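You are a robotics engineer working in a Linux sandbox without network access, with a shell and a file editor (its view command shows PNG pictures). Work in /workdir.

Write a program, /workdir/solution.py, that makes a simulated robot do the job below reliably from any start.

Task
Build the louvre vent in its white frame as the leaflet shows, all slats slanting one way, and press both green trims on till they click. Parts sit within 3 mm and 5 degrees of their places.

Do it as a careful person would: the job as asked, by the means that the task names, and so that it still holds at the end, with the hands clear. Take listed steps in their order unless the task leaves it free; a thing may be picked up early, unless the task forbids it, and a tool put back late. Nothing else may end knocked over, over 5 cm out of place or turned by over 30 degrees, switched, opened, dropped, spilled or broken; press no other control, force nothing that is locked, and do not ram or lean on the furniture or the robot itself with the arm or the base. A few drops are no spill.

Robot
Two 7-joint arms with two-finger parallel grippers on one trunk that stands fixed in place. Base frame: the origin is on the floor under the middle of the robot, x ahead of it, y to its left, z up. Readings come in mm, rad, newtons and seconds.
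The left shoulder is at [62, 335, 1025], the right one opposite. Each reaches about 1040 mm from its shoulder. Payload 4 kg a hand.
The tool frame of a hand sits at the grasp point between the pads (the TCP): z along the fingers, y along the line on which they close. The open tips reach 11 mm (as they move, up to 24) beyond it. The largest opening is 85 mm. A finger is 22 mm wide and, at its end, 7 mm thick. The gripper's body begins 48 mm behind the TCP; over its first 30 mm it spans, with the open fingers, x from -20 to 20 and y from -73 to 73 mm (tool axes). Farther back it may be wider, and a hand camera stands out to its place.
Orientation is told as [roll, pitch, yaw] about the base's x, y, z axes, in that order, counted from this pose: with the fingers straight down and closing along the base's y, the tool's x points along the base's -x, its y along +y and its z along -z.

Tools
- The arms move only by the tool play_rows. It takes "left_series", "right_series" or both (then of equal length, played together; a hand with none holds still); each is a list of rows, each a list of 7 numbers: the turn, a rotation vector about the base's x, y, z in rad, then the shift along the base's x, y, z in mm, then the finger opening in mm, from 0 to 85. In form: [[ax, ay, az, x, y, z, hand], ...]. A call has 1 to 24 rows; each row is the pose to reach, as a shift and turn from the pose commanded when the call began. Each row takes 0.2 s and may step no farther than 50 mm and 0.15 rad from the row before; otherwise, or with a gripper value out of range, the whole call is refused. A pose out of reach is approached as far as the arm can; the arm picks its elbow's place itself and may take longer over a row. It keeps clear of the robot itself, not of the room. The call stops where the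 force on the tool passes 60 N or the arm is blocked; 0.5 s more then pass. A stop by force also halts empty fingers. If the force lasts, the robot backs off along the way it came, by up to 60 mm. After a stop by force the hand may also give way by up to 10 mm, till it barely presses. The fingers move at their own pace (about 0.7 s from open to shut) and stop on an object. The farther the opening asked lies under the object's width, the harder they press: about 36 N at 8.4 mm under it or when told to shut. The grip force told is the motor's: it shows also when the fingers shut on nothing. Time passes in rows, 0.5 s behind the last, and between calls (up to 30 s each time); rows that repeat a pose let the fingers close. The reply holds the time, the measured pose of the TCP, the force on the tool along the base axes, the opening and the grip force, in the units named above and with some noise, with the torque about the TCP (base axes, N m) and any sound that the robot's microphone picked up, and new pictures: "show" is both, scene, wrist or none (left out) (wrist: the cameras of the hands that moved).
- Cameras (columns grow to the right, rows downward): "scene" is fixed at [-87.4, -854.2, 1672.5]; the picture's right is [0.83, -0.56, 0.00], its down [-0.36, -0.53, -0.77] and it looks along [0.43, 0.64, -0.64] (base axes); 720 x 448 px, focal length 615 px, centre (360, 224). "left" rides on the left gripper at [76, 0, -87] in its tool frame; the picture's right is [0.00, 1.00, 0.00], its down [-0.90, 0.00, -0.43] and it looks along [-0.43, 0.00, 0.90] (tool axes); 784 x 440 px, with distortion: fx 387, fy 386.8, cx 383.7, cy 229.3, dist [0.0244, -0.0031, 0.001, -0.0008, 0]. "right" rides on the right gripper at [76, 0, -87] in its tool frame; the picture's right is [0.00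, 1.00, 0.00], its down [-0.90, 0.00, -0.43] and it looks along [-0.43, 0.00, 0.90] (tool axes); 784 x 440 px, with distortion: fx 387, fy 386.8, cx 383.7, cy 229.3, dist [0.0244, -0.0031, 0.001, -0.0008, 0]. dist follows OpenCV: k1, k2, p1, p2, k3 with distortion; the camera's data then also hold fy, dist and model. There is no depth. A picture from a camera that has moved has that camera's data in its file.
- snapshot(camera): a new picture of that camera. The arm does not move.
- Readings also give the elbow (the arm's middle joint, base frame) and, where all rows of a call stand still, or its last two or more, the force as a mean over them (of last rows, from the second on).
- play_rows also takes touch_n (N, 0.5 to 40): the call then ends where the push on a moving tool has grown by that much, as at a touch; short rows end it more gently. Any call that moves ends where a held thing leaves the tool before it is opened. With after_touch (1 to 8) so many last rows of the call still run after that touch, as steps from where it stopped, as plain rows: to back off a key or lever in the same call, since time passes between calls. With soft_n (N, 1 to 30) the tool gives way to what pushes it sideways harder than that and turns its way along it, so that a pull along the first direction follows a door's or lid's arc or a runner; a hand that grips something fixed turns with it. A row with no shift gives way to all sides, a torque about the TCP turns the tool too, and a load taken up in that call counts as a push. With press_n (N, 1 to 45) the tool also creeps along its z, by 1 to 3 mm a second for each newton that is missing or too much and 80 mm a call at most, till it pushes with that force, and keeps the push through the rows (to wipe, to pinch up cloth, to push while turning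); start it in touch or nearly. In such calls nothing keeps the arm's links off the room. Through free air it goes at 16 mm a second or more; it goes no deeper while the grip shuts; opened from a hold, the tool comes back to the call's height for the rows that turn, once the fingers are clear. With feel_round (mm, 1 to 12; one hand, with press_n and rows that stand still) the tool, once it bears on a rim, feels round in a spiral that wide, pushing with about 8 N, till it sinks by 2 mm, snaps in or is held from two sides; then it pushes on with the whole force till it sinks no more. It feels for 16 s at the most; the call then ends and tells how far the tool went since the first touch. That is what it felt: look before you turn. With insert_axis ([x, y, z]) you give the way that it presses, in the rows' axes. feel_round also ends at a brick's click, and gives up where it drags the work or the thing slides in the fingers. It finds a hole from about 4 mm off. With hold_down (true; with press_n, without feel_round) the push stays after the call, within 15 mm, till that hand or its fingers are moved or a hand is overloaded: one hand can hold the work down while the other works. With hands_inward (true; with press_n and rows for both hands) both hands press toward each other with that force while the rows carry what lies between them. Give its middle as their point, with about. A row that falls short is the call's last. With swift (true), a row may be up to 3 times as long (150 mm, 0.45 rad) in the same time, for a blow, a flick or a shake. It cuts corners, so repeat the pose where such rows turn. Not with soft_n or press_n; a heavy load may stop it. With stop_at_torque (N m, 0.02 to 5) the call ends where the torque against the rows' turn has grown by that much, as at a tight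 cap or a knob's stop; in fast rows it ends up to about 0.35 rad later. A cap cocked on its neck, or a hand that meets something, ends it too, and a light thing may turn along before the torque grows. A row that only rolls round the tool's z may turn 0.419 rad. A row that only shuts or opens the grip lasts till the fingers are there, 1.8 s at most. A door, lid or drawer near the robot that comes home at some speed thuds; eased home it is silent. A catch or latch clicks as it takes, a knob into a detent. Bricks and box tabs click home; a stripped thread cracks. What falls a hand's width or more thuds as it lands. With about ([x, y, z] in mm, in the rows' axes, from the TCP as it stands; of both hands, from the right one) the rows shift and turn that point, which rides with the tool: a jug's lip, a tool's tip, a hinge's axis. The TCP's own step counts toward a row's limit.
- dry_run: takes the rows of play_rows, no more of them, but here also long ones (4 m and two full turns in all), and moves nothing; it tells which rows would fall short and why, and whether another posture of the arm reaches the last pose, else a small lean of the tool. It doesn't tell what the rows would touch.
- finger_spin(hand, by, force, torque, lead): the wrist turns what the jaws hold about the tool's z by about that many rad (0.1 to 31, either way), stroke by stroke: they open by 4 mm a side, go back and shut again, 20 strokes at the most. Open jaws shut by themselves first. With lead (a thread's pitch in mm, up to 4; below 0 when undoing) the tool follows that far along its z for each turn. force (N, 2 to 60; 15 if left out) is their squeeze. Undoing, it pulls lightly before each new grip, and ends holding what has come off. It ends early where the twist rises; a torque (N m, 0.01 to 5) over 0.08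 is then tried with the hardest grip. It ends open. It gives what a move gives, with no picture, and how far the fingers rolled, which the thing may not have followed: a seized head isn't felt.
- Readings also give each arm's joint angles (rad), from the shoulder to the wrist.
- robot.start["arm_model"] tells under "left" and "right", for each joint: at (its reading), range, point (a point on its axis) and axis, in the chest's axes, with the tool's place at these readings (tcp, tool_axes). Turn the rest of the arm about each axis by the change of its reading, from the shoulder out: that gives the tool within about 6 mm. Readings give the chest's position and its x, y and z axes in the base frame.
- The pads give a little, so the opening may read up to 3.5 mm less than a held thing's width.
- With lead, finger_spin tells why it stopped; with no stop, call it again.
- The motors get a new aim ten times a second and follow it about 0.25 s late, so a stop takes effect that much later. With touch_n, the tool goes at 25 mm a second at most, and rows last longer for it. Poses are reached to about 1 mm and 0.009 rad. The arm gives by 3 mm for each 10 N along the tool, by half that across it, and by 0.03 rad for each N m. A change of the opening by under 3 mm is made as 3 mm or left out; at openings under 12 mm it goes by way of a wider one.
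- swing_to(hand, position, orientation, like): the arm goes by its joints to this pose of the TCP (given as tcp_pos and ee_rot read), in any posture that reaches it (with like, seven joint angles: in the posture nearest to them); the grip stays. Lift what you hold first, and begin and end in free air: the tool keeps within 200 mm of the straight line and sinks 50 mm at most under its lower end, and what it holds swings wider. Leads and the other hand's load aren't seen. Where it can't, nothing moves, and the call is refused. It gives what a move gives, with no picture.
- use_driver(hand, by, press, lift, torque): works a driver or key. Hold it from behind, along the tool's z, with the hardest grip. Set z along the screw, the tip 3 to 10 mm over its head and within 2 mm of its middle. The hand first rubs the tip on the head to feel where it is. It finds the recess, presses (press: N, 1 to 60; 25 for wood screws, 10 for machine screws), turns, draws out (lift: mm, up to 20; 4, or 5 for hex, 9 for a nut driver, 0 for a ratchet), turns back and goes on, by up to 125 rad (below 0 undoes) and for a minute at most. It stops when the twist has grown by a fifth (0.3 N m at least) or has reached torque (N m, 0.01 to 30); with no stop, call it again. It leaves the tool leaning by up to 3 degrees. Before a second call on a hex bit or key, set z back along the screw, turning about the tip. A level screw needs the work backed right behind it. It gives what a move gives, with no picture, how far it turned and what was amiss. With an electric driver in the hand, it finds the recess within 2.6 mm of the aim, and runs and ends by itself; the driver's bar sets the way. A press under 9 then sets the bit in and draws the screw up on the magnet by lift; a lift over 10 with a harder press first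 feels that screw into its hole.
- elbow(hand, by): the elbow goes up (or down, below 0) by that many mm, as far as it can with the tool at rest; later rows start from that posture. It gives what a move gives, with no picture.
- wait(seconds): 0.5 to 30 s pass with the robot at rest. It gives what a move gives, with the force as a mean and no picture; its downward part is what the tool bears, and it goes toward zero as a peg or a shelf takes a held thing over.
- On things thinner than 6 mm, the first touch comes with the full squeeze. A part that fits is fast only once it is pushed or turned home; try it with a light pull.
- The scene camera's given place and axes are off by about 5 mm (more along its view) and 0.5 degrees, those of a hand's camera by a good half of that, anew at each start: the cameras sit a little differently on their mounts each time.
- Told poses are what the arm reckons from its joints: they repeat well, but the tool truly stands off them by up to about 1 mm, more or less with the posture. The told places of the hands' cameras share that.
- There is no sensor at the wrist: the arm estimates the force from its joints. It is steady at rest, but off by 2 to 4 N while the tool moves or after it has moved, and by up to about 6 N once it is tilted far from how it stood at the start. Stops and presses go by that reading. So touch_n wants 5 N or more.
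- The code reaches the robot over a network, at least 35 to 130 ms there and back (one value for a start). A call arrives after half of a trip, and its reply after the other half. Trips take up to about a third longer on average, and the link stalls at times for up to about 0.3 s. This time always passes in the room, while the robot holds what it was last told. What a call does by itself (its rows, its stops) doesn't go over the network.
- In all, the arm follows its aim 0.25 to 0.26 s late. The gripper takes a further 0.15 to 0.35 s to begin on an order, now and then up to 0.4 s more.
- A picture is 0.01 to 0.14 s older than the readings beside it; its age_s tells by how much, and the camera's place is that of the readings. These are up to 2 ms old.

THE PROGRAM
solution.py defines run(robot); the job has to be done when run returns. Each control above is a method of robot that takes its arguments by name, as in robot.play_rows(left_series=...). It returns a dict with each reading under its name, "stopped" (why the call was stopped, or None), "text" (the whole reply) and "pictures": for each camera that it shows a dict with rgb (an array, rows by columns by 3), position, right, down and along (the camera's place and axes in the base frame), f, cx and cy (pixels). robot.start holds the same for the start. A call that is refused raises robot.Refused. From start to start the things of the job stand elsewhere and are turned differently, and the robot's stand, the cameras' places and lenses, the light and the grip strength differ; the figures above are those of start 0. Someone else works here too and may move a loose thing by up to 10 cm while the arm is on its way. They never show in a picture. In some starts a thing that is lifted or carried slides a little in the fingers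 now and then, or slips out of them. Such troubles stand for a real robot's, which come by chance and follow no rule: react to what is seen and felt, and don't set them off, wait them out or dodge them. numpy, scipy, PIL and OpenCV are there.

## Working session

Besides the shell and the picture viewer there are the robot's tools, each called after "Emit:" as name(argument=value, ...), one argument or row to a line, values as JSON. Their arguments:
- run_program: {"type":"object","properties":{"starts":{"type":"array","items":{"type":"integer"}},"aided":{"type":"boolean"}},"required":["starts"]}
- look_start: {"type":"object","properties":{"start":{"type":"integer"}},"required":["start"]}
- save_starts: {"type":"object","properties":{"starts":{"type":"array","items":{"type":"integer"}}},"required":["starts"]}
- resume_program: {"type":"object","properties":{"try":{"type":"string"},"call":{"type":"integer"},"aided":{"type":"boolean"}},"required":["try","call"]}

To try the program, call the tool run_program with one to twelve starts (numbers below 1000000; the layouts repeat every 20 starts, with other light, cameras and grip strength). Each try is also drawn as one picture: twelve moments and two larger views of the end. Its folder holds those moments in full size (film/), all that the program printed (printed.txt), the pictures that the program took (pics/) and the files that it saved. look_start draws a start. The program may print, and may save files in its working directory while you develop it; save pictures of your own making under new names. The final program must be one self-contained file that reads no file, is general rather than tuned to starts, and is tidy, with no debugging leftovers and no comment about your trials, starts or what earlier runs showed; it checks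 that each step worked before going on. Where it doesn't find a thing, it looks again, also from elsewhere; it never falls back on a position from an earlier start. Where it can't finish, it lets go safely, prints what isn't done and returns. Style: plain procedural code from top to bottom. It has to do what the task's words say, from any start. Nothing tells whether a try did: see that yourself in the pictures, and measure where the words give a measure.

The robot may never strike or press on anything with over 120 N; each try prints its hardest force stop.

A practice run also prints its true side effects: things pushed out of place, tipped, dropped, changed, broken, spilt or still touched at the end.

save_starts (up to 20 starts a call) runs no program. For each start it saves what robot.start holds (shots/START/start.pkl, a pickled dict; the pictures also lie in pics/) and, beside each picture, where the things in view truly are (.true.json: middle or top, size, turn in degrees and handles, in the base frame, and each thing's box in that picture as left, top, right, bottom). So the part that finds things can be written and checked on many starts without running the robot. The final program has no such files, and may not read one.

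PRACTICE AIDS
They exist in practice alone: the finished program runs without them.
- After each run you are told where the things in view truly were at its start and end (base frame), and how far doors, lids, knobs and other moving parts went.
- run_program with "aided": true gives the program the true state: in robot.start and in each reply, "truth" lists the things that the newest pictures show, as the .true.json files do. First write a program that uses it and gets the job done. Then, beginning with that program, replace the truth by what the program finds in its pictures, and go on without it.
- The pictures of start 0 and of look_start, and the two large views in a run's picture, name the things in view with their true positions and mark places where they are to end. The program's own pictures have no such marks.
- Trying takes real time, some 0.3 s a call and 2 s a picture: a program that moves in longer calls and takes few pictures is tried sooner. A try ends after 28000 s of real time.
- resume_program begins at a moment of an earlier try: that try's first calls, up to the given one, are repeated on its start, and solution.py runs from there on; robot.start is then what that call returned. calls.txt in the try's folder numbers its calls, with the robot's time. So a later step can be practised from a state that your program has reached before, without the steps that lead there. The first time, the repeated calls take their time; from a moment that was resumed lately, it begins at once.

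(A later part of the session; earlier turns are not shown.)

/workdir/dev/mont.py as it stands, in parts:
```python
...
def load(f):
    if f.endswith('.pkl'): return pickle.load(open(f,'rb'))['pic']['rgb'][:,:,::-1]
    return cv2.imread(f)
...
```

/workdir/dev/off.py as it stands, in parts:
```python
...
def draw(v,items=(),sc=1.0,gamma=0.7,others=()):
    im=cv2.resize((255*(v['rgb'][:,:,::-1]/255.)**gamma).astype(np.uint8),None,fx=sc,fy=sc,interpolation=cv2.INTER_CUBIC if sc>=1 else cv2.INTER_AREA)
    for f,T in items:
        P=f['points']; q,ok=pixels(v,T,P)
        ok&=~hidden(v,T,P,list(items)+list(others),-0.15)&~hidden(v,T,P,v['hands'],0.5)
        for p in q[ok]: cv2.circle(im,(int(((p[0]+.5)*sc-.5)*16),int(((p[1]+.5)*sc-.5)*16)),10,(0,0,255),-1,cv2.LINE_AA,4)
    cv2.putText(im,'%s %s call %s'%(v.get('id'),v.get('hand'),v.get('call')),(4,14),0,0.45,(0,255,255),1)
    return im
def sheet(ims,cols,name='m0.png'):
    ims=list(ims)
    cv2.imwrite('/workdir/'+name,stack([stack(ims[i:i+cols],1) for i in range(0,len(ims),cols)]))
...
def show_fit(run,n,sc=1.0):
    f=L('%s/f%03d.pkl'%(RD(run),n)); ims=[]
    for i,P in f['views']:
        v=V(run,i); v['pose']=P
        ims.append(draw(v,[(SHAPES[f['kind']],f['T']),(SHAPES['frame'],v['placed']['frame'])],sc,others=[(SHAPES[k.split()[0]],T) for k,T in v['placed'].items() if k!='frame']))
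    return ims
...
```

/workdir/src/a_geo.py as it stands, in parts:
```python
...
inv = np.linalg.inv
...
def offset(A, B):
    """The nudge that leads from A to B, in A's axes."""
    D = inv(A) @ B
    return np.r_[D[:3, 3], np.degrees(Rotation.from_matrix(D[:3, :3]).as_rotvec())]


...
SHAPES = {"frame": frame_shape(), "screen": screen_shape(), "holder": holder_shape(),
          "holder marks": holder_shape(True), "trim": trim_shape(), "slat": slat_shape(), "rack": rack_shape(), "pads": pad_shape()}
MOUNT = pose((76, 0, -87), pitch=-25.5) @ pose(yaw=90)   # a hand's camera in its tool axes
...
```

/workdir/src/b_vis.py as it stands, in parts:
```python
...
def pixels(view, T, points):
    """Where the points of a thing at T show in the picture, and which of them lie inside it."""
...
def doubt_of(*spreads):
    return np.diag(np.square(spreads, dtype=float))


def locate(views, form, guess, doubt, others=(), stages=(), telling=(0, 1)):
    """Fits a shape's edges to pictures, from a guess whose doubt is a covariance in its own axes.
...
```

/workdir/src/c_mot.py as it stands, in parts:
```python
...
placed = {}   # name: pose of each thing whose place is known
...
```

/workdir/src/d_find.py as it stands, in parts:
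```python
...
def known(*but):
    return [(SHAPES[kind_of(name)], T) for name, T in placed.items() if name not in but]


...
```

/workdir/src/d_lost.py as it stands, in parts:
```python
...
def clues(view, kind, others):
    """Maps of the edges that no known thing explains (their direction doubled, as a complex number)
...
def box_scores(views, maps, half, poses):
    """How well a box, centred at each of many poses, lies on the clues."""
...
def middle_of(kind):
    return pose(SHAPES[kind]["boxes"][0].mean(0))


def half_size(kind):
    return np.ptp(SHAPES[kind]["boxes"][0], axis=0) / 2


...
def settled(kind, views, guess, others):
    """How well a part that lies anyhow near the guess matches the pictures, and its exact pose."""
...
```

Emit:
run_program(
  starts=[3,4,10],
)

```text
start 3: the program ran to its end; ended at 422 s after 172 calls; force stops 0; side effects: lv comb0 is still touched; picture: runs/022_start3/film.png
truly, at the start (base frame, mm): insect screen middle [665.0, 374.0, 749.0], turned -167.0 degrees; slat holder middle [490.0, 86.0, 762.0], turned -94.0 degrees; slat holder middle [412.0, 90.0, 762.0], turned 88.0 degrees; louvre slat middle [449.0, -232.0, 769.0], turned 0.0 degrees; louvre slat middle [483.0, -232.0, 769.0], turned 0.0 degrees; louvre slat middle [517.0, -232.0, 769.0], turned 0.0 degrees; louvre slat middle [551.0, -232.0, 769.0], turned 0.0 degrees; louvre slat middle [585.0, -232.0, 769.0], turned 0.0 degrees; louvre slat middle [619.0, -232.0, 769.0], turned 0.0 degrees; louvre slat middle [653.0, -232.0, 769.0], turned 0.0 degrees; louvre slat middle [687.0, -232.0, 769.0], turned 0.0 degrees; cover trim middle [531.0, 263.0, 746.0], turned 2.0 degrees; cover trim middle [564.0, -140.0, 746.0],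 turned 1.0 degrees; louvre frame middle [608.0, 70.0, 775.0], turned -90.0 degrees
truly, at the end (base frame, mm): insect screen middle [665.0, 374.0, 749.0], turned -167.0 degrees; slat holder middle [554.0, 70.0, 839.0], turned -90.0 degrees; slat holder middle [412.0, 90.0, 762.0], turned 88.0 degrees; louvre slat middle [449.0, -232.0, 769.0], turned 0.0 degrees; louvre slat middle [483.0, -232.0, 769.0], turned 0.0 degrees; louvre slat middle [517.0, -232.0, 769.0], turned 0.0 degrees; louvre slat middle [551.0, -232.0, 769.0], turned 0.0 degrees; louvre slat middle [585.0, -232.0, 769.0], turned 0.0 degrees; louvre slat middle [619.0, -232.0, 769.0], turned 0.0 degrees; louvre slat middle [653.0, -232.0, 769.0], turned 0.0 degrees; louvre slat middle [687.0, -232.0, 769.0], turned 0.0 degrees; cover trim middle [531.0, 263.0, 746.0], turned 2.0 degrees; cover trim middle [564.0, -140.0, 746.0], turned 1.0 degrees; louvre frame middle [609.0, 70.0, 775.0], turned -90.0 degrees; louvre leaflet middle [850.0, 20.0, 873.0], turned -89.0 degrees

start 4: the program ran to its end; ended at 391 s after 172 calls; force stops 0; side effects: lv comb0 is still touched; picture: runs/022_start4/film.png
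truly, at the start (base frame, mm): insect screen middle [481.0, 339.0, 749.0], turned -173.0 degrees; slat holder middle [426.0, 25.0, 762.0], turned -92.0 degrees; slat holder middle [361.0, -6.0, 762.0], turned 91.0 degrees; louvre slat middle [399.0, -282.0, 769.0], turned 0.0 degrees; louvre slat middle [433.0, -282.0, 769.0], turned 0.0 degrees; louvre slat middle [467.0, -282.0, 769.0], turned 0.0 degrees; louvre slat middle [501.0, -282.0, 769.0], turned 0.0 degrees; louvre slat middle [535.0, -282.0, 769.0], turned 0.0 degrees; louvre slat middle [569.0, -282.0, 769.0], turned 0.0 degrees; louvre slat middle [603.0, -282.0, 769.0], turned 0.0 degrees; louvre slat middle [637.0, -282.0, 769.0], turned 0.0 degrees; cover trim middle [480.0, 221.0, 746.0], turned 6.0 degrees; cover trim middle [491.0, -193.0, 746.0], turned -1.0 degrees; louvre frame middle [558.0, 20.0, 775.0], turned -90.0 degrees
truly, at the end (base frame, mm): insect screen middle [481.0, 339.0, 749.0], turned -173.0 degrees; slat holder middle [613.0, 20.0, 840.0], turned -90.0 degrees; slat holder middle [361.0, -6.0, 762.0], turned 91.0 degrees; louvre slat middle [399.0, -282.0, 769.0], turned 0.0 degrees; louvre slat middle [433.0, -282.0, 769.0], turned 0.0 degrees; louvre slat middle [467.0, -282.0, 769.0], turned 0.0 degrees; louvre slat middle [501.0, -282.0, 769.0], turned 0.0 degrees; louvre slat middle [535.0, -282.0, 769.0], turned 0.0 degrees; louvre slat middle [569.0, -282.0, 769.0], turned 0.0 degrees; louvre slat middle [603.0, -282.0, 769.0], turned 0.0 degrees; louvre slat middle [637.0, -282.0, 769.0], turned 0.0 degrees; cover trim middle [480.0, 221.0, 746.0], turned 6.0 degrees; cover trim middle [491.0, -193.0, 746.0], turned -1.0 degrees; louvre frame middle [557.0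, 19.0, 775.0], turned -90.0 degrees; louvre leaflet middle [822.0, 0.0, 873.0], turned -82.0 degrees

start 10: the program ran to its end; ended at 464 s after 172 calls; force stops 0; side effects: lv comb1 is still touched; picture: runs/022_start10/film.png
truly, at the start (base frame, mm): insect screen middle [544.0, 292.0, 749.0], turned 8.0 degrees; slat holder middle [403.0, -27.0, 762.0], turned -90.0 degrees; slat holder middle [443.0, -34.0, 762.0], turned -91.0 degrees; louvre slat middle [399.0, -332.0, 769.0], turned 0.0 degrees; louvre slat middle [433.0, -332.0, 769.0], turned 0.0 degrees; louvre slat middle [467.0, -332.0, 769.0], turned 0.0 degrees; louvre slat middle [501.0, -332.0, 769.0], turned 0.0 degrees; louvre slat middle [535.0, -332.0, 769.0], turned 0.0 degrees; louvre slat middle [569.0, -332.0, 769.0], turned 0.0 degrees; louvre slat middle [603.0, -332.0, 769.0], turned 0.0 degrees; louvre slat middle [637.0, -332.0, 769.0], turned 0.0 degrees; cover trim middle [530.0, 200.0, 746.0], turned 0.0 degrees; cover trim middle [488.0, -240.0, 746.0], turned 0.0 degrees; louvre frame middle [558.0, -30.0, 775.0], turned -90.0 degrees
truly, at the end (base frame, mm): insect screen middle [544.0, 292.0, 749.0], turned 8.0 degrees; slat holder middle [403.0, -27.0, 762.0], turned -90.0 degrees; slat holder middle [613.0, -28.0, 840.0], turned -90.0 degrees; louvre slat middle [399.0, -332.0, 769.0], turned 0.0 degrees; louvre slat middle [433.0, -332.0, 769.0], turned 0.0 degrees; louvre slat middle [467.0, -332.0, 769.0], turned 0.0 degrees; louvre slat middle [501.0, -332.0, 769.0], turned 0.0 degrees; louvre slat middle [535.0, -332.0, 769.0], turned 0.0 degrees; louvre slat middle [569.0, -332.0, 769.0], turned 0.0 degrees; louvre slat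 middle [603.0, -332.0, 769.0], turned 0.0 degrees; louvre slat middle [637.0, -332.0, 769.0], turned 0.0 degrees; cover trim middle [530.0, 200.0, 746.0], turned 0.0 degrees; cover trim middle [488.0, -240.0, 746.0], turned 0.0 degrees; louvre frame middle [558.0, -30.0, 775.0], turned -90.0 degrees; louvre leaflet middle [798.0, -93.0, 873.0], turned -90.0 degrees
```

```bash
cd /workdir && grep -h RESULT runs/022*/log.txt | sed 's/  */ /g; s/RESULT//' | cut -c1-150
```

```text
[30 88]  r 1.80 off [1.44 0.69] b [1.16 1. 0.16] stop False [-3. 0.8 -2. ] z -0.20 tipped [-0.66 0.22 -0.18]
[36 103]  r 1.20 off [1.35 0.86] b [1.07 1.17 0.04] stop False [-2.1 -0.2 -0.7] z -0.28 tipped [-0.34 0.23 0.05]
[42 120]  r 1.20 off [ 0.39 -0.92] b [ 0.67 -0.95 -0.05] stop False [-2.6 0.5 -2.8] z 0.15 tipped [ 0.34 -0.13 0.03]
[48 135]  r 1.20 off [0.23 0.97] b [ 0.32 0.69 -0.02] stop False [-0.3 0.3 -2.1] z -0.18 tipped [-0.24 -0.02 0.05]
[54 152]  r 1.80 off [-0.18 0.98] b [ 0.04 1.35 -0.04] stop False [-1.8 0.1 -1.4] z 0.01 tipped [-0.06 0.2 0.02]
[60 169]  r 1.80 off [0.57 0.82] b [ 0.47 0.39 -0.04] stop False [-4.3 -1.5 0.2] z 0.11 tipped [ 0.14 -0.21 -0.06]
[66 186]  r 1.80 off [ 0. -0.] b [ 0.67 0.83 -0.03] stop False [-3.7 -0.2 -2.3] z -0.01 tipped [-0.09 0.11 -0.01]
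[72 202]  r 1.20 off [0.87 0.5 ] b [ 0.19 0.5 -0.12] stop False [-1.4 2.9 -3.5] z 0.10 tipped [ 0.09 -0.15 -0.03]
[78 218]  r 1.80 off [0.57 1.49] b [ 0.48 1.52 -0.03] stop False [-2.1 -0.8 -1.2] z -0.25 tipped [-0.23 0.03 0.07]
[84 233]  r 1.80 off [ 0.93 -0.37] b [ 1.11 -0.81 -0.04] stop False [-3.4 1. -2.3] z -0.02 tipped [ 0.23 0.2 -0.05]
[90 249]  r 1.20 off [-0.69 0.73] b [-0.71 1.22 -0.01] stop False [-2.2 0.1 -1.5] z -0.02 tipped [-0.19 0.07 -0.02]
[96 264]  r 1.20 off [-0. 0.] b [ 0.06 0.03 -0.06] stop False [ 0.3 -0.5 -2.4] z 0.05 tipped [ 0.27 -0.14 -0.03]
[102 279]  r 1.80 off [ 0.77 -0.64] b [ 0.59 -0.6 -0.1 ] stop False [-1.8 0. -2. ] z 0.11 tipped [ 0.29 -0.01 0.06]
[108 295]  r 1.80 off [-0.37 0.93] b [-0.5 0.91 -0.06] stop False [-2.2 0.7 -0.4] z -0.10 tipped [-0.41 0.01 -0.04]
[114 310]  r 1.80 off [0.91 0.42] b [ 0.77 0.2 -0.04] stop False [-2.1 0.4 -1.6] z -0.09 tipped [-0.26 0.17 -0.12]
[120 325]  r 1.20 off [ 0.02 -1. ] b [-0.02 -0.98 0.03] stop False [-0.6 0.4 -0.8] z 0.29 tipped [ 0.3 -0.17 -0.02]
[126 341]  r 1.20 off [ 0. -0.] b [ 0.17 0.04 -0.08] stop False [-0.5 1. 0. ] z 0.12 tipped [-0.19 -0.07 0.13]
[132 358]  r 1.80 off [-0. -0.] b [-0.85 0.46 -0.02] stop False [-3.1 -0.3 -4.4] z -0.25 tipped [ 0.06 -0.15 -0.02]
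[138 373]  r 1.80 off [-0. -1.] b [ 0.04 -1.31 0.2 ] stop False [-1.9 0.6 -3.6] z -0.01 tipped [ 0.54 0.03 -0.03]
[144 389]  r 1.80 off [1.51 0.54] b [1.23 0.84 0.11] stop False [-3. 0.3 -2. ] z -0.17 tipped [-0.3 0.19 0.03]
[150 405]  r 1.80 off [-0.9 -0.44] b [-0.87 -0.15 0.06] stop False [-1.8 -0.2 -2. ] z -0.18 tipped [ 0.2 -0.12 -0. ]
[156 420]  r 1.80 off [-0.02 -1. ] b [ 0.19 -0.55 -0.01] stop False [-1.2 -1. -1.1] z -0.00 tipped [ 0.59 -0.28 -0.1 ]
[162 435]  r 1.80 off [-0. 0.] b [0.18 0.59 0.09] stop False [-2.1 0.9 -3.8] z -0.28 tipped [-0.09 0.16 0.06]
[168 451]  r 1.20 off [ 0. -0.] b [0.16 0.26 0.17] stop False [-0.8 -0.6 -2.9] z -0.23 tipped [-0.04 -0.01 -0.04]
[30 85]  r 1.20 off [-0.12 0.99] b [0.24 0.93 0.02] stop False [-0.6 -1.2 -1.5] z 0.20 tipped [-0.08 -0.15 0.05]
[36 99]  r 1.20 off [ 0.86 -0.51] b [ 0.51 -0.54 0.05] stop False [-2.1 -0.5 -1. ] z -0.05 tipped [-0.13 0.35 -0.06]
[42 114]  r 1.80 off [0. 0.] b [-0.05 -0.36 -0.08] stop False [-2.2 -0.9 -1.5] z 0.20 tipped [ 0.04 -0.14 -0.01]
[48 127]  r 1.20 off [0. 0.] b [0.37 0.15 0. ] stop False [ 0.1 -1.1 -2. ] z 0.16 tipped [0.14 0.17 0.01]
[54 141]  r 1.20 off [-0.48 -0.88] b [-0.35 -0.91 -0. ] stop False [-0.1 -0.4 -0.8] z 0.23 tipped [ 0.2 0.1 -0.14]
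[60 155]  r 1.20 off [0. 0.] b [-0.43 -0.21 -0.02] stop False [-1.4 -0.3 -1.5] z 0.13 tipped [-0.01 -0.07 0.03]
[66 169]  r 1.80 off [-0.51 -0.86] b [-0.12 -0.62 -0.06] stop False [-1.5 -1.1 -0.4] z 0.36 tipped [ 0.15 -0.09 0.07]
[72 183]  r 1.80 off [-0.95 -0.3 ] b [-0.48 -0.63 0.01] stop False [-1.6 -1.2 -1.2] z 0.37 tipped [-0.13 0.09 0.04]
[78 196]  r 1.80 off [0.59 0.81] b [ 0.26 0.54 -0.04] stop False [-1.9 -0.3 -2.3] z 0.26 tipped [-1.15 0.12 -0.07]
[84 212]  r 1.20 off [ 0.65 -0.76] b [ 1.08 -1.21 0.01] stop False [-1.6 -1.9 -1.1] z 0.48 tipped [-0.93 0.51 -0.06]
[90 227]  r 1.80 off [0. 0.] b [ 0.12 -0.47 0.02] stop False [-1.6 -0.8 -1.7] z 0.79 tipped [ 0.14 -0.54 0.02]
[96 242]  r 1.80 off [-1.43 0.71] b [-0.97 0.67 0.01] stop False [-0.7 -0.1 -1.4] z 0.15 tipped [ 1.26 -0.63 0.16]
[102 256]  r 1.20 off [-0.99 -0.15] b [-0.47 -0.27 0.04] stop False [-0.6 -0.3 -0.8] z -0.19 tipped [0.32 0.29 0.02]
[108 269]  r 1.20 off [-1.32 -0.9 ] b [-2.06 -1.23 0.01] stop False [-1. 0. -1.6] z -0.09 tipped [ 0.24 0.24 -0.12]
[114 283]  r 1.80 off [0.76 1.41] b [ 1.35 1.2 -0.01] stop False [-2.2 -0.1 -2. ] z 0.25 tipped [-0.37 -0.35 0.29]
[120 298]  r 1.80 off [-0.83 -1.37] b [-0.56 -1.47 0.07] stop False [-1.9 0.3 -1.5] z -0.20 tipped [ 0.59 0.56 -0.26]
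[126 313]  r 1.20 off [-0.55 1.5 ] b [-0.22 1.5 -0.04] stop False [-1.4 -1.5 -1.7] z 0.56 tipped [-0.5 -0.73 0.16]
[132 327]  r 1.20 off [1. 0.02] b [0.46 0.49 0.1 ] stop False [-1.6 -0.6 -0.6] z -0.37 tipped [-0.53 0.39 0.03]
[138 341]  r 1.20 off [-1.58 0.22] b [-2.06 0.02 -0.01] stop False [ 0.2 0. -1.1] z 0.22 tipped [ 0.65 -0.48 0.23]
[144 354]  r 1.20 off [-0. 0.] b [ 0.39 -0.06 0.08] stop False [-1.3 -1. -1.4] z -0.35 tipped [-0.41 0.78 -0.01]
[150 368]  r 1.80 off [ 1. -0.01] b [1.16 0.63 0.03] stop False [-3.7 -2.1 -2.5] z 0.43 tipped [ 0.67 -0.17 0.03]
[156 382]  r 1.20 off [-0.14 -0.99] b [ 0.11 -1.02 0.03] stop False [-0.3 -0.7 -1.9] z 0.26 tipped [ 0.15 0.35 -0.19]
[162 396]  r 1.20 off [-0. 0.] b [-0.43 0.15 -0.12] stop False [-1.5 0.2 -1.2] z 0.61 tipped [-0.13 0.06 0.13]
[168 410]  r 1.80 off [ 0.65 -1.46] b [ 0.56 -1.3 0.07] stop False [-2.2 -1. -2.3] z 0.47 tipped [ 0.09 -0.23 -0.04]
[30 87]  r 1.20 off [ 0. -0.] b [ 0.34 -0.96 -0.18] stop False [-1.1 0. -1.4] z 0.37 tipped [ 0.38 -0.06 0.03]
[36 101]  r 1.20 off [ 0. -0.] b [0.42 0.42 0.09] stop False [-1.5 1.3 -1.6] z 0.23 tipped [-0.15 0.14 -0.08]
[42 115]  r 1.80 off [-0.04 -1. ] b [-0.34 -1. 0.08] stop False [-0.9 0.3 -1.9] z 0.45 tipped [ 0.37 0.2 -0.05]
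[48 129]  r 1.20 off [-0.73 -0.68] b [-1.02 -0.34 0.15] stop False [-0.1 -0.2 -1.9] z 0.55 tipped [-0.01 0. -0.08]
[54 143]  r 1.80 off [-0.32 -1.57] b [ 0.02 -1.07 0.13] stop False [-2.1 2.9 -0.8] z 0.65 tipped [-0.17 0.01 0.05]
[60 156]  r 1.20 off [0.63 0.77] b [0.74 0.26 0.19] stop False [-0.8 0.3 -1.7] z 0.56 tipped [-0.13 -0.18 0.08]
[66 169]  r 1.20 off [-0.91 -1.32] b [-1.37 -0.67 0.13] stop False [-0.6 -0.3 2. ] z 17.00 tipped [-3.88 0.34 -6.46]
[77 192]  r 1.80 off [ 0. -0.] b [-0.01 0.2 -0.29] stop False [-2.3 -1.4 -0.7] z -0.29 tipped [0.63 0.38 0.22]
[83 206]  r 1.20 off [-1.52 0.49] b [-1.32 0.79 0.03] stop False [-2.6 0.5 -0.9] z 0.09 tipped [-0.06 0.01 0. ]
[89 220]  r 1.20 off [-0.85 -0.52] b [-0.26 -0.7 0.02] stop False [-1.1 -0.5 -1.8] z -0.09 tipped [ 0.17 0.21 -0.15]
[95 233]  r 1.20 off [-1.21 -1.05] b [-0.9 -0.74 0.09] stop False [-2. 0.4 2.1] z 16.71 tipped [-3.63 0.55 -6.47]
[109 255]  r 1.20 off [ 0.42 -0.91] b [ 3.45 -3.63 -0.01] stop True [-0.2 0.3 -1.7] z 29.77 tipped [ 6.65 16.89 4.85]
[115 269]  r 1.80 off [0. 0.] b [2.58 0.89 0.44] stop False [-1.3 -2.1 -1.7] z 21.66 tipped [ 1.54 -0.83 0.17]
[121 282]  r 1.80 off [-0.17 -0.99] b [ 0.86 -0.03 -0.05] stop False [-3.9 -0.1 -0.4] z 21.07 tipped [0.82 0.11 0.12]
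[127 294]  r 1.80 off [-1.54 0.43] b [-0.93 0.62 -0.02] stop False [-2. -1.8 -1.5] z 21.10 tipped [-0.12 0.05 -0.03]
[133 307]  r 1.80 off [-0. -0.] b [0.55 0.19 0.05] stop False [-1.1 -1. -1.8] z 21.35 tipped [ 0.08 0.35 -0.12]
[139 320]  r 1.20 off [-0.91 1.32] b [-1.52 0.87 -0.11] stop False [-2.1 0.6 0.9] z 21.60 tipped [1.24 0.42 4.25]
[150 342]  r 1.80 off [-0.8 0.6] b [-0.65 0.61 0.13] stop False [-3.2 -0.6 -1.9] z 21.90 tipped [-0.06 -0.21 -0.12]
[156 354]  r 1.80 off [1.18 1.08] b [0.76 0.94 0.12] stop False [-2.6 -1.3 -0.6] z 21.59 tipped [-0.36 0.08 0.1 ]
[162 367]  r 1.20 off [0.95 0.31] b [0.83 0.38 0.06] stop False [-1.5 0.1 -0.3] z 21.77 tipped [-0.19 -0.04 -0.04]
[168 380]  r 1.80 off [-1.33 -0.88] b [-1.65 -0.41 0.05] stop False [-1.9 0. -0.7] z 21.82 tipped [ 0.52 0.04 -0.13]
```

```bash
cd /workdir && for f in runs/01[78]*/log.txt runs/02[01]*/log.txt; do awk -v f=$f '/STEP/{k=$4} /  after \[/{gsub(/\[/,"[ "); n[k]++; for(i=1;i<=NF;i++) if($i=="after") z=$(i+4); if (z>2.5) bad[k]++} END{for(k in n) print k, n[k], bad[k]+0}' $f; done | awk '{n[$1]+=$2; b[$1]+=$3} END{for(k in n) print k,n[k],b[k]}'; dev/lg 021_start10 "STEP holder far" "refine\|anchor\|fallen\|bred" | sed 's/np.float64//; s/array//; s/  */ /g' | sed -n 8,30p; grep refine runs/021_start10/log.txt | tail -3;  python3 - <<'E'
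import glob,pickle
for p in sorted(glob.glob('/workdir/runs/021_start10/v*.pkl'))[14:32]:
    v=pickle.load(open(p,'rb')); print(v['id'],v['call'],v['hand'],end='; ')
E
```

```text
slat 198 11
screen 33 3
trim 39 5
holder 132 72
[44 112] way out [np.int64(0), np.int64(5), np.int64(321), np.int64(4601), np.int64(20), np.int64(25)]
[44 112] drop at 17
[48 120] reply play_rows ['INJECTED DROP']
[48 120] LOST holder [55.03 0.17 78.1 0.08 -0. -0.17]
[58 135] FOUND holder 0.88 [86.97 -8.63 6.18 1.83 90.69 -1.86] up [-1. -0. -0.01]
[58 135] plan holder loose 0 ((10.2), 'right', -90, ([33.33, 10. , 0. , 6. , 9.74, 8.24, 87.61]))
[61 164] near look holder loose 0 0.86 [-0.23 -0.76 -0.01 0.02 0.01 0.15]
[64 168] still there 0.74 0.64 [ 0.1 -0.12 -0.07 0. 0. 0.14]
[65 170] at grip [-0.16 0.24 -0.01 0. 0.03 -0.2 ] [-1.7, 1.8, -0.6]
[66 170] still there 0.37 0.09 [-0.04 -0.11 -0.04 -0.02 0.06 0.11]
[76 186] FOUND holder 0.88 [86.99 -8.56 6.06 1.81 90.59 -1.87] up [-1. -0. -0.01]
[76 186] plan holder loose 0 ((10.3), 'right', -90, ([33.33, 10. , 0. , 6. , 9.71, 8.21, 87.61]))
[77 210] UNTWIST right [-0.73, 0.813, -1.51, 1.389, -2.334, -1.649, 0.899]
[81 226] near look holder loose 0 0.85 [-0.19 -0.94 -0.32 0. 0.01 0.2 ]
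[84 230] still there 0.75 0.65 [-0.13 0.18 -0.05 0.01 0.01 0.12]
[85 232] at grip [-0.16 0.22 0.02 -0.02 0.12 -0.07] [-0.3, -0.4, -0.8]
[86 233] still there 0.37 0.09 [-0.13 0.13 0.21 -0. 0.07 0.09]
[96 248] FOUND holder 0.88 [86.97 -8.55 6.07 1.81 90.66 -1.86] up [-1. -0. -0.01]
[96 248] plan holder loose 0 ((11.9), 'right', -90, ([33.33, 10. , 0. , 6. , 9.66, 8.16, 87.62]))
[99 274] near look holder loose 0 0.86 [-0.2 -1.12 -0.83 -0.08 0.01 0.19]
[102 277] still there 0.70 0.52 [-0.27 0.03 0.02 0.03 -0.02 0.08]
[103 279] at grip [-0.19 0.44 -0.02 0.02 0.12 0.1 ] [0.9, 1.0, -0.9]
[104 280] still there 0.30 0.07 [-0.43 -0.07 0.11 0.01 0.05 0.04]
[131 371]     refine holder 0.87 0.96 0.82 [86.09 -9.48  6.36  1.95 90.72 -1.71] [0.63 0.31 0.12]
[149 420]     refine holder 0.83 0.96 0.87 [86.03 -9.71  6.38  1.92 90.7  -1.73] [0.65 0.31 0.13]
[167 469]     refine holder 0.87 0.96 0.84 [85.97 -9.65  6.36  1.93 90.79 -1.72] [0.64 0.31 0.13]
15 41 right; 16 43 right; 17 52 right; 18 54 right; 19 56 right; 20 58 right; 21 61 right; 22 64 right; 23 66 right; 24 70 right; 25 72 right; 26 74 right; 27 76 right; 28 81 right; 29 84 right; 30 86 right; 31 90 right; 32 92 right; 
```

```bash
cd /workdir && cat > dev/pv.py <<'E'
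# pv.py RUN SCALE kind n...: views with the loose parts of a kind drawn
from dev.off import *
run,sc,kind=sys.argv[1],float(sys.argv[2]),sys.argv[3]
ims=[]
for n in sys.argv[4:]:
    v=V(run,int(n)); P=v['placed']
    ims.append(draw(v,[(SHAPES[kind],T) for k,T in P.items() if k.startswith(kind)],sc,others=[(SHAPES[k.split()[0]],T) for k,T in P.items()]))
sheet(ims,max(1,int(1600/(784*sc))))
E
python3 -m dev.pv 021_start10 1 holder 17 21 22 23; for f in runs/01[78]*/log.txt runs/02[01]*/log.txt; do awk -v f=$f '/STEP/{k=$4} /  after \[/{l=$0; gsub(/\[/,"[ "); for(i=1;i<=NF;i++) if($i=="after") z=$(i+4); if (z>2.5 && (k=="slat"||k=="trim")) print f,k,l}' $f; done | cut -c6-120
```

```text
017_start2/log.txt slat [97 196]   after [ 0.47  0.26 22.8   0.27  0.25 -0.27] [0.7, 1.9, -0.8]
018_start16/log.txt slat [93 184]   after [-0.09  0.65 21.62  0.25  0.18  0.  ] [0.7, -0.1, -0.5]
018_start16/log.txt slat [98 189]   after [ 0.02 -0.81 23.81  0.02 -0.19  0.25] [0.3, -0.5, -0.9]
018_start18/log.txt slat [166 304]   after [ 0.58  0.07 23.8  -0.03 -0.15  0.11] [-0.8, 0.5, -1.8]
018_start18/log.txt slat [171 310]   after [ 0.19 -0.04 24.17 -0.13 -0.2   0.2 ] [-2.8, 0.0, 1.8]
018_start18/log.txt slat [176 316]   after [-0.05 -0.59 24.05 -0.1   0.26  0.11] [-1.4, -0.1, 0.4]
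018_start18/log.txt slat [181 322]   after [ 0.55 -0.27 24.16 -0.06 -0.    0.12] [-0.7, 1.5, 0.3]
018_start18/log.txt slat [186 328]   after [ 1.41 -0.68 23.01 -0.26 -0.01 -0.08] [-1.4, 1.8, 2.2]
018_start18/log.txt slat [191 334]   after [ 1.41 -0.68 21.32 -0.15 -0.18  0.19] [-2.2, 1.6, 1.5]
018_start19/log.txt slat [177 324]   after [ 1.15 -0.38 23.62 -0.11 -0.23  0.02] [1.9, -0.2, 1.5]
020_start9/log.txt trim [308 554]   after [-0.56 -0.88  5.86  0.08 -0.1  -0.09] [0.3, 0.2, 0.2]
021_start11/log.txt trim [503 1076]   after [ 0.33  0.08  3.55  0.34 -0.43  0.26] [-1.7, -0.3, 2.9]
021_start11/log.txt trim [508 1082]   after [-1.02 -0.41  7.31 -0.16  0.1   0.23] [0.4, -1.3, -0.2]
021_start11/log.txt trim [513 1088]   after [-0.83 -0.26  6.86 -0.27 -0.02  0.34] [-1.3, -1.2, 1.7]
021_start5/log.txt slat [237 501]   after [ 0.34  0.26  5.09  0.28 -0.08 -0.  ] [-0.1, -0.8, -1.8]
021_start6/log.txt trim [474 978]   after [-0.07  0.3   3.19  0.26 -0.13  0.02] [0.6, 0.2, 0.9]
```

View /workdir/m0.png

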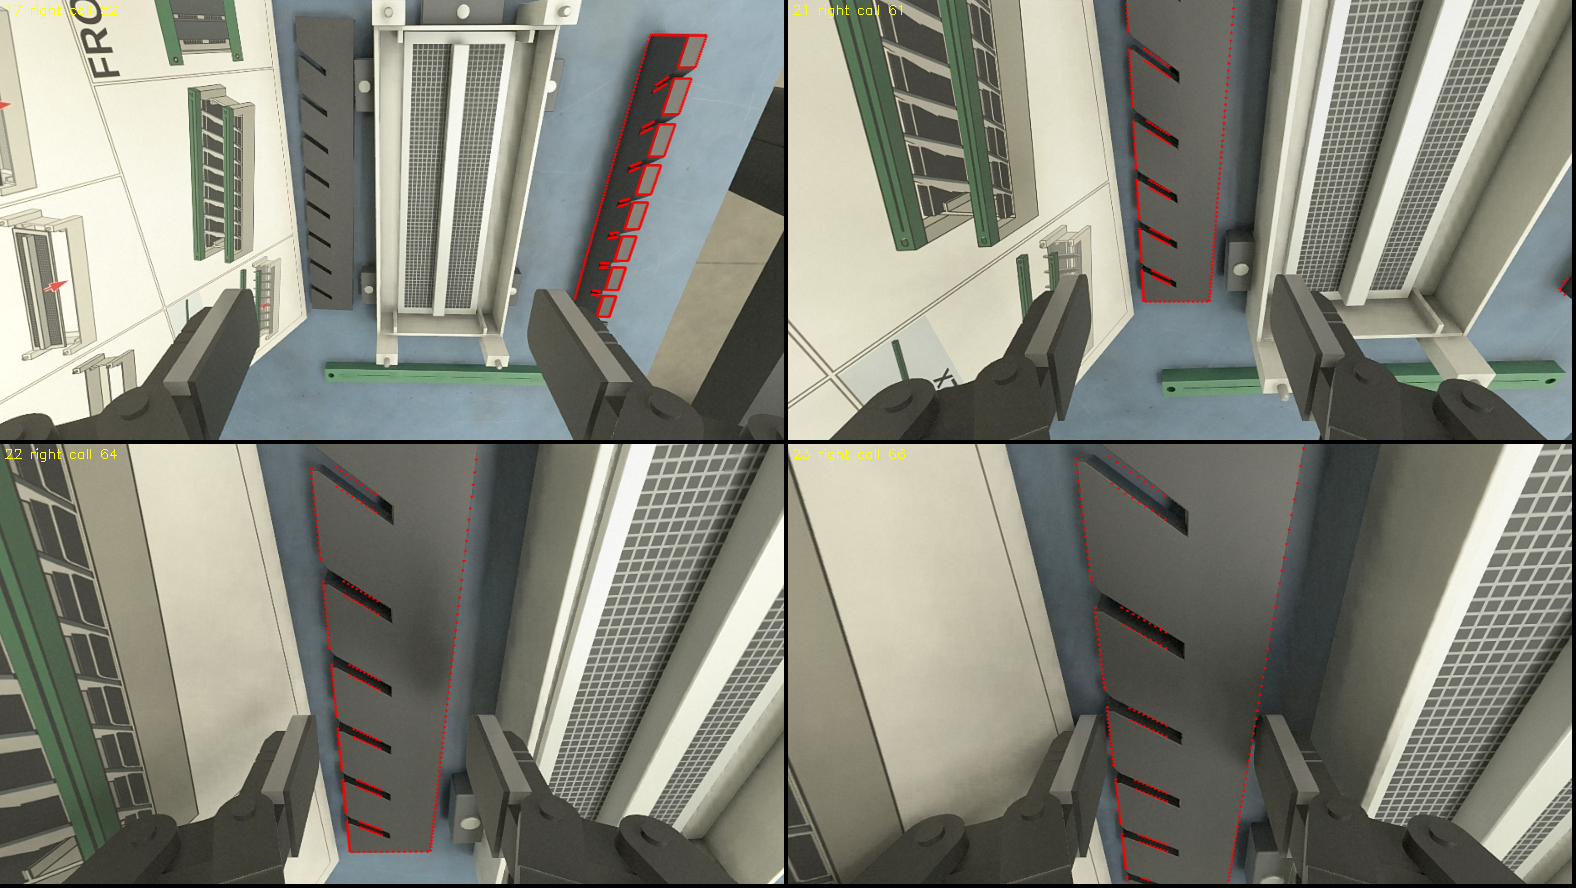

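```bash
cd /workdir && for f in runs/018*/log.txt runs/02[01]*/log.txt; do awk '/STEP/{k=$4} /  after \[/{l=$0; gsub(/\[/,"[ "); for(i=1;i<=NF;i++) if($i=="after") z=$(i+4); if (k=="trim") printf "%s ", z}' $f; done; echo; dev/lg 021_start11 "STEP trim near" "refine\|anchor\|fallen\|bred" | sed 's/np.float64//; s/array//; s/  */ /g' | tail -42;  ls runs/021_start1/f*.pkl runs/021_start3/f*.pkl | tr '\n' ' ' | sed 's/runs.021_//g; s/.pkl//g'
```

```text
-0.85 -0.35 -0.04 -0.22 -0.52 -0.27 0.24 -0.75 -0.49 -0.14 -0.38 -0.94 0.28 -0.93 0.37 1.44 0.31 -0.17 0.38 -0.48 -0.35 5.86 -0.81 0.55 -0.83 3.55 7.31 6.86 0.32 0.35 0.04 -0.93 -0.5 -0.45 -1.1 3.19 -0.33 
[530 1117] STEP trim near
[530 1117] plan trim loose 1 ((3.2), 'left', 0, ([ 16.67, 0. , 0. , 12. , 12.15, 9.5 , 178.75]))
[534 1129] near look trim loose 1 0.95 [ 0.02 1. -1.03 -0.07 0. 0.04]
[537 1133] still there 0.92 0.97 [-0.09 -0. -0.52 -0.15 0. 0. ]
[538 1135] at grip [ 0.43 -0.1 0.27 0.05 -0.08 0.09] [0.1, -2.5, 1.2]
[539 1135] still there 0.80 0.95 [ 0.19 -0. -0.56 -0.09 0.02 -0.05]
[540 1137] gap 20.70 33.50 [-0.1, -2.2, 3.1]
[540 1137] way out [np.int64(0), np.int64(5), np.int64(10), np.int64(15), np.int64(20), np.int64(25)]
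[547 1154] held trim 0.70 0.99 0.81 [ 0.03 -0.79 1.04 0.46 -0.02 -0.15] [ 0.29 -0.37 -0.07 -0.06 0.03 -0.01] [0.23 0.74 0.75]
[548 1156] before [ 0.03 0.03 9.87 0.15 0.19 -0.32] [0.2, -0.6, 1.3]
[549 1158] after [-0.33 0.65 0.35 0.2 0.13 -0.27] [-0.2, -2.4, 3.2]
[551 1159] seated trim 0.86 [-0.58 0.09 0.23 0.09 -0.08 -0.28] [0.82 0.91 0.81]
[555 1165] seated trim 0.90 [-0.57 0.47 0.3 0.15 -0.39 -0.11] [0.75 0.99 0.81]
[559 1173] reply play_rows ['heard: snap', "stopped in row 13 (left hand): TOUCH"]
[559 1173] press 30 True [0.46 0.27 0.63] [-2.2, 1.1, 2.8] snap
start1/f008 start1/f015 start1/f017 start1/f019 start1/f024 start1/f026 start1/f028 start1/f033 start1/f035 start1/f037 start1/f042 start1/f044 start1/f045 start1/f049 start1/f051 start1/f052 start1/f056 start1/f058 start1/f059 start1/f063 start1/f065 start1/f066 start1/f070 start1/f074 start1/f078 start1/f082 start1/f086 start1/f090 start1/f094 start1/f098 start1/f102 start1/f106 start1/f110 start1/f114 start1/f118 start1/f122 start1/f126 start1/f131 start1/f139 start1/f147 start1/f154 start1/f159 start3/f008 start3/f010 start3/f012 start3/f017 start3/f019 start3/f021 start3/f026 start3/f028 start3/f030 start3/f032 start3/f034 start3/f041 start3/f043 start3/f045 start3/f047 start3/f049 start3/f054 start3/f056 start3/f057 start3/f061 start3/f063 start3/f064 start3/f068 start3/f072 start3/f076 start3/f080 start3/f084 start3/f088 start3/f092 start3/f096 start3/f100 
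```

```bash
cd /workdir && cat > t.py <<'E'
from dev.off import *
sheet(show_fit('021_start1',70,0.66)[:3]+show_fit('021_start1',98,0.66)[:3]+show_fit('021_start3',68,0.66)[:3],3)
E
python3 t.py; dev/lg 021_start11 "STEP trim far" "refine\|anchor\|fallen\|bred" | sed 's/np.float64//; s/array//; s/  */ /g' | sed -n 10,48p
```

```text
[454 955] reply play_rows ['INJECTED DROP']
[454 955] LOST trim [ -14.05 -110.49 92.32 -0. -0.2 -54.51]
[464 973] FOUND trim 0.64 [ -32.66 -150.87 78.48 -52.63 -53.45 -77.91] up [0.93 0. 0.37]
[464 973] plan trim loose 0 ((7.1), 'right', 90, ([-33.33, 0. , 0. , 12. , 17.57, 9.5 , 180.53]))
[466 993] near look trim loose 0 0.86 [-0.07 10.76 0.02 -0.13 0. -0.05]
[466 993] plan trim loose 0 ((7.2), 'right', 90, ([-33.33, 0. , 0. , 12. , 17.47, 9.5 , 180.39]))
[468 995] near look trim loose 0 0.83 [ 0.2 2.09 -0.13 -0.01 0. -0.01]
[471 999] still there 0.95 0.97 [-0.37 0. 0.17 0.03 -0.01 -0.12]
[472 1001] at grip [-0.13 -0.14 -0.01 0.04 -0.01 0.11] [1.4, -1.4, 1.9]
[473 1002] still there 0.98 0.96 [ 0.66 0. 0.65 -0.06 -0.02 0.02]
[474 1003] gap 0.00 25.10 [1.7, -1.1, 1.9]
[484 1021] FOUND trim 0.72 [ -37.79 -140.49 60.5 -39.37 -40.18 -83.3 ] up [0.78 0.01 0.63]
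[484 1021] plan trim loose 0 ((8.5), 'left', 0, ([-50. , 0. , 12. , 12. , 66. , 9.5 , 180.21]))
[487 1043] near look trim loose 0 0.96 [-0.3 -0.83 -1.71 0.63 -0.09 -0.07]
[490 1047] still there 0.96 0.96 [ 0.31 -0.2 0.24 -0.04 -0.29 -0.01]
[491 1049] at grip [-0.21 -0.18 -0.02 0.17 0. -0.07] [-0.7, 1.3, -1.7]
[492 1050] still there 0.85 0.95 [-0.33 -0. 0.3 0.06 -0.33 -0. ]
[493 1052] gap 22.50 33.60 [-0.8, 1.7, -1.4]
[493 1052] way out [np.int64(10), np.int64(597), np.int64(105), np.int64(9734), np.int64(901), np.int64(906)]
[501 1070] held trim 0.70 0.38 0.41 [ 0.08 0.57 -0.17 -0.27 -0.02 0. ] [ 0.96 0.27 0.29 -0.06 0.02 -0.24] [0.2 0.75 0.82]
[501 1070] held trim 2.50 0.47 0.44 [-0.04 0.35 1.64 -1.19 -0.05 -0.05] [ 1.17 0.37 0.41 0.05 0.02 -0.15] [0.2 1.13 0.92]
[501 1070] held trim 7 0.59 0.46 [-0.11 0. 2.83 -1.79 -0.06 -0.05] [ 1.32 0.47 0.33 0.13 0.03 -0.11] [0.2 1.24 0.91]
[502 1074] before [ 0.2 0.44 9.77 -0.06 0.09 -0.01] [1.8, -1.2, 1.0]
[503 1076] reply play_rows ["stopped in row 5 (left hand): TOUCH"]
[503 1076] after [ 0.33 0.08 3.55 0.34 -0.43 0.26] [-1.7, -0.3, 2.9]
[506 1079] held trim 0.70 0.89 0.69 [ 0.27 0.65 -1.8 -0.45 0.03 -0.25] [ 0.69 0.13 -0.19 -0.05 0.12 0.01] [0.19 0.73 0.77]
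[506 1079] held trim 2.50 0.91 0.72 [ 0.21 -2.24 -3.55 -1.28 0.04 -0.2 ] [0.49 0.14 0.09 0.04 0.06 0.11] [0.2 1.03 0.85]
[507 1080] before [-0.48 0.13 10.51 0.19 -0.01 0.22] [0.3, -1.3, 0.5]
[508 1082] reply play_rows ["stopped in row 5 (left hand): TOUCH"]
[508 1082] after [-1.02 -0.41 7.31 -0.16 0.1 0.23] [0.4, -1.3, -0.2]
[511 1084] held trim 0.70 0.91 0.72 [ 0.18 0.28 -0.7 -0.33 0.04 -0.18] [ 0.46 0.07 0.05 -0.01 0.05 0.09] [0.2 0.71 0.76]
[512 1086] before [-0.9 0.44 11.21 0.24 -0.07 0.22] [0.1, -1.9, -0.4]
[513 1088] reply play_rows ["stopped in row 4 (left hand): TOUCH"]
[513 1088] after [-0.83 -0.26 6.86 -0.27 -0.02 0.34] [-1.3, -1.2, 1.7]
[516 1090] held trim 0.70 0.83 0.72 [ 0.22 0.05 -0.46 -0.17 0.04 -0.21] [0.44 0.28 0.21 0.04 0.05 0.06] [0.18 0.74 0.76]
[517 1092] before [ 0.21 0.31 10.97 0.23 -0.08 0.27] [0.2, -2.5, -1.6]
[518 1094] after [-0.49 -1. 0.32 -0.06 -0.31 0.26] [0.3, 0.5, 2.3]
[520 1096] seated trim 0.86 [-0.9 0.07 -0.24 0.05 -0.14 0.14] [0.73 0.96 0.77]
[524 1101] seated trim 0.87 [-0.64 -0.06 -0.13 -0.05 -0.07 0.23] [0.8 0.96 0.78]
```

View /workdir/m0.png

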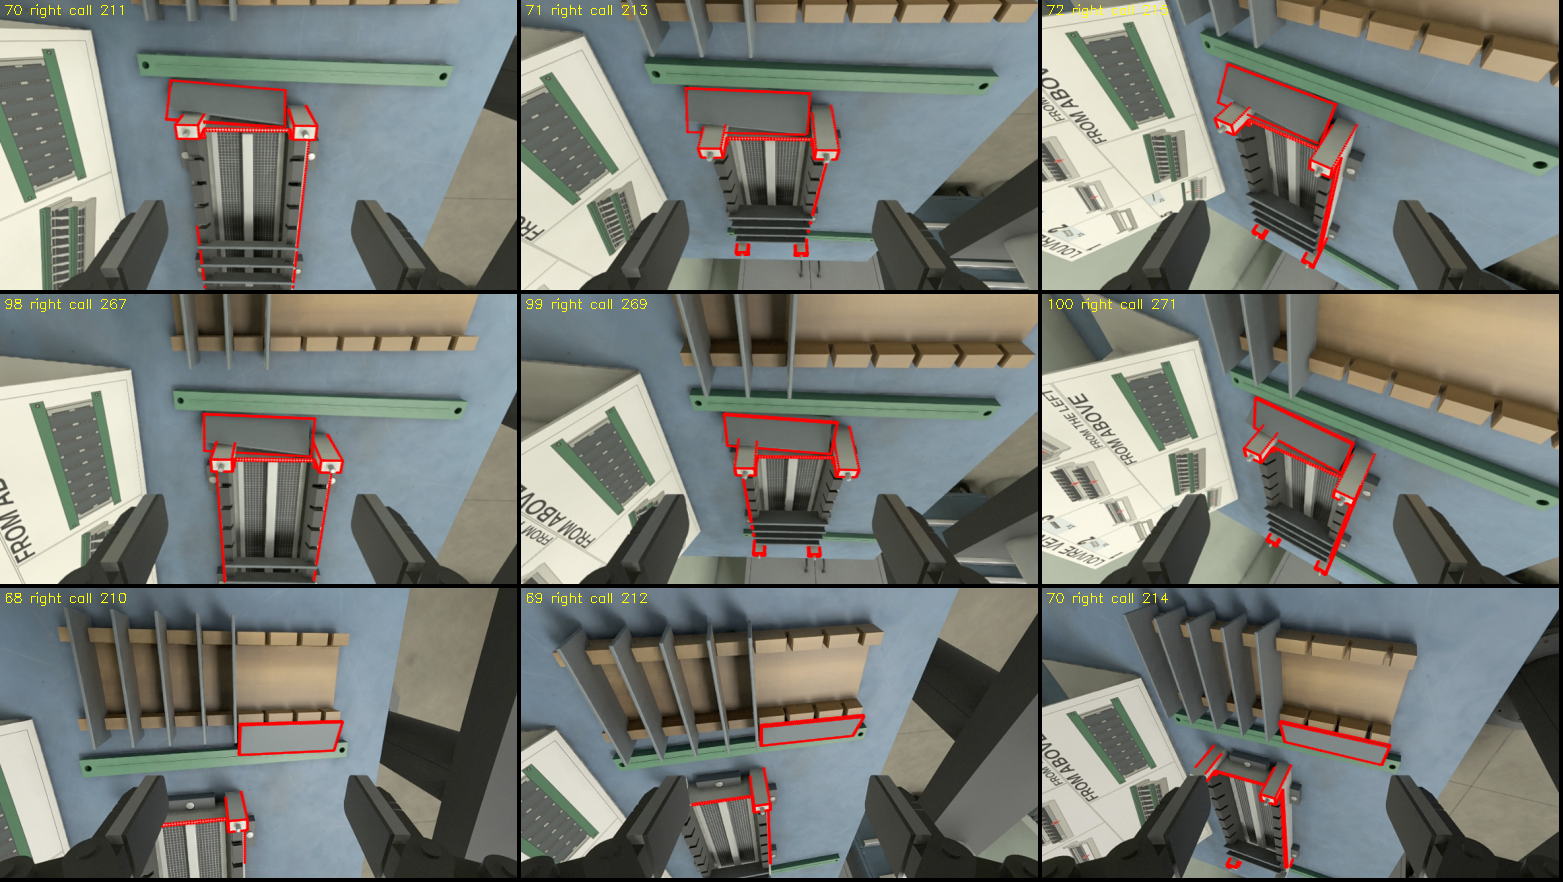

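```bash
cd /workdir && cat > t.py <<'E'
from dev.off import *
import dev.off as O
run='021_start1'
good=L(RD(run)+'/f098.pkl')['T']
for n in (70,74,86,102):
    f=L(RD(run)+'/f%03d.pkl'%n); vs=[dict(V(run,i),pose=P) for i,P in f['views']]; placed.clear(); placed.update(vs[0]['placed']); kind='slat'
    sharp=[clues(v,kind,known()) for v in vs]
    for blur in (7,3,1):
        maps = [((blur + 1) / 2 * (cv2.GaussianBlur(e.real, (0, 0), blur) + 1j * cv2.GaussianBlur(e.imag, (0, 0), blur)), cv2.GaussianBlur(c, (0, 0), blur / 2)) for e, c in sharp]
        print(n,blur,box_scores(vs,maps,half_size(kind),np.array([good@middle_of(kind),f['T']@middle_of(kind)])),end=' | ')
    print(settled(kind,vs,good,known())[0])
e,c=sharp[0]
cv2.imwrite('m0.png',np.hstack([np.uint8(np.abs(e).clip(0,1)*255),np.uint8(c*255)]))
E
python3 t.py; grep -c "left the tool" runs/02[0-2]*/log.txt | grep -v ":0"
```

```text
70 7 [1.01 1.01] | 70 3 [0.81 0.91] | 70 1 [0.57 0.69] | 0.4239269
74 7 [1.05 1.06] | 74 3 [0.9  0.89] | 74 1 [0.65 0.65] | 0.44184032
86 7 [1.05 1.1 ] | 86 3 [0.9  0.95] | 86 1 [0.66 0.7 ] | 0.46218124
102 7 [1.04 1.03] | 102 3 [0.89 0.88] | 102 1 [0.66 0.66] | 0.45212856
runs/020_start2/log.txt:2
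```

```bash
cd /workdir && cat > t.py <<'E'
from dev.off import *
run='021_start1'
good=L(RD(run)+'/f098.pkl')['T']; ims=[]
for n in (70,98):
    f=L(RD(run)+'/f%03d.pkl'%n); vs=[dict(V(run,i),pose=P) for i,P in f['views']]; placed.clear(); placed.update(vs[0]['placed']); kind='slat'
    for v in vs:
        print(n,locate([v],SHAPES[kind],good,doubt_of(*[.3]*6),known(),(),())[1], offset(v['told']@inv(MOUNT)@v['mount']['right'],v['pose']))
        q=pixels(v,good,[(0,0,21)])[0][0]; im=draw(v,[(dict(SHAPES[kind],points=SHAPES[kind]['points'][::3]),good)],2,others=known())
        im=cv2.copyMakeBorder(im,200,200,200,200,0); x,y=(2*q).astype(int)+200
        ims.append(im[y-130:y+130,x-200:x+200])
sheet(ims,4)
E
python3 t.py
```

```text
70 0.37679586 [-0.69  1.2   1.58 -0.01 -0.02 -0.  ]
70 0.33117577 [-0.18 -0.02  1.88 -0.12 -0.06 -0.04]
70 0.27951303 [ 0.18  0.02  1.17 -0.09 -0.09  0.04]
70 0.3665657 [-0.26  1.04  1.14 -0.02 -0.    0.01]
98 0.47365564 [-0.66  1.11  1.85  0.03 -0.   -0.04]
98 0.3869881 [-0.63 -0.06  1.54 -0.08 -0.02 -0.02]
98 0.3402919 [-0.89 -0.59  2.43 -0.17  0.02 -0.02]
98 0.5123319 [ 0.05  0.8   1.24 -0.02 -0.01 -0.  ]
```

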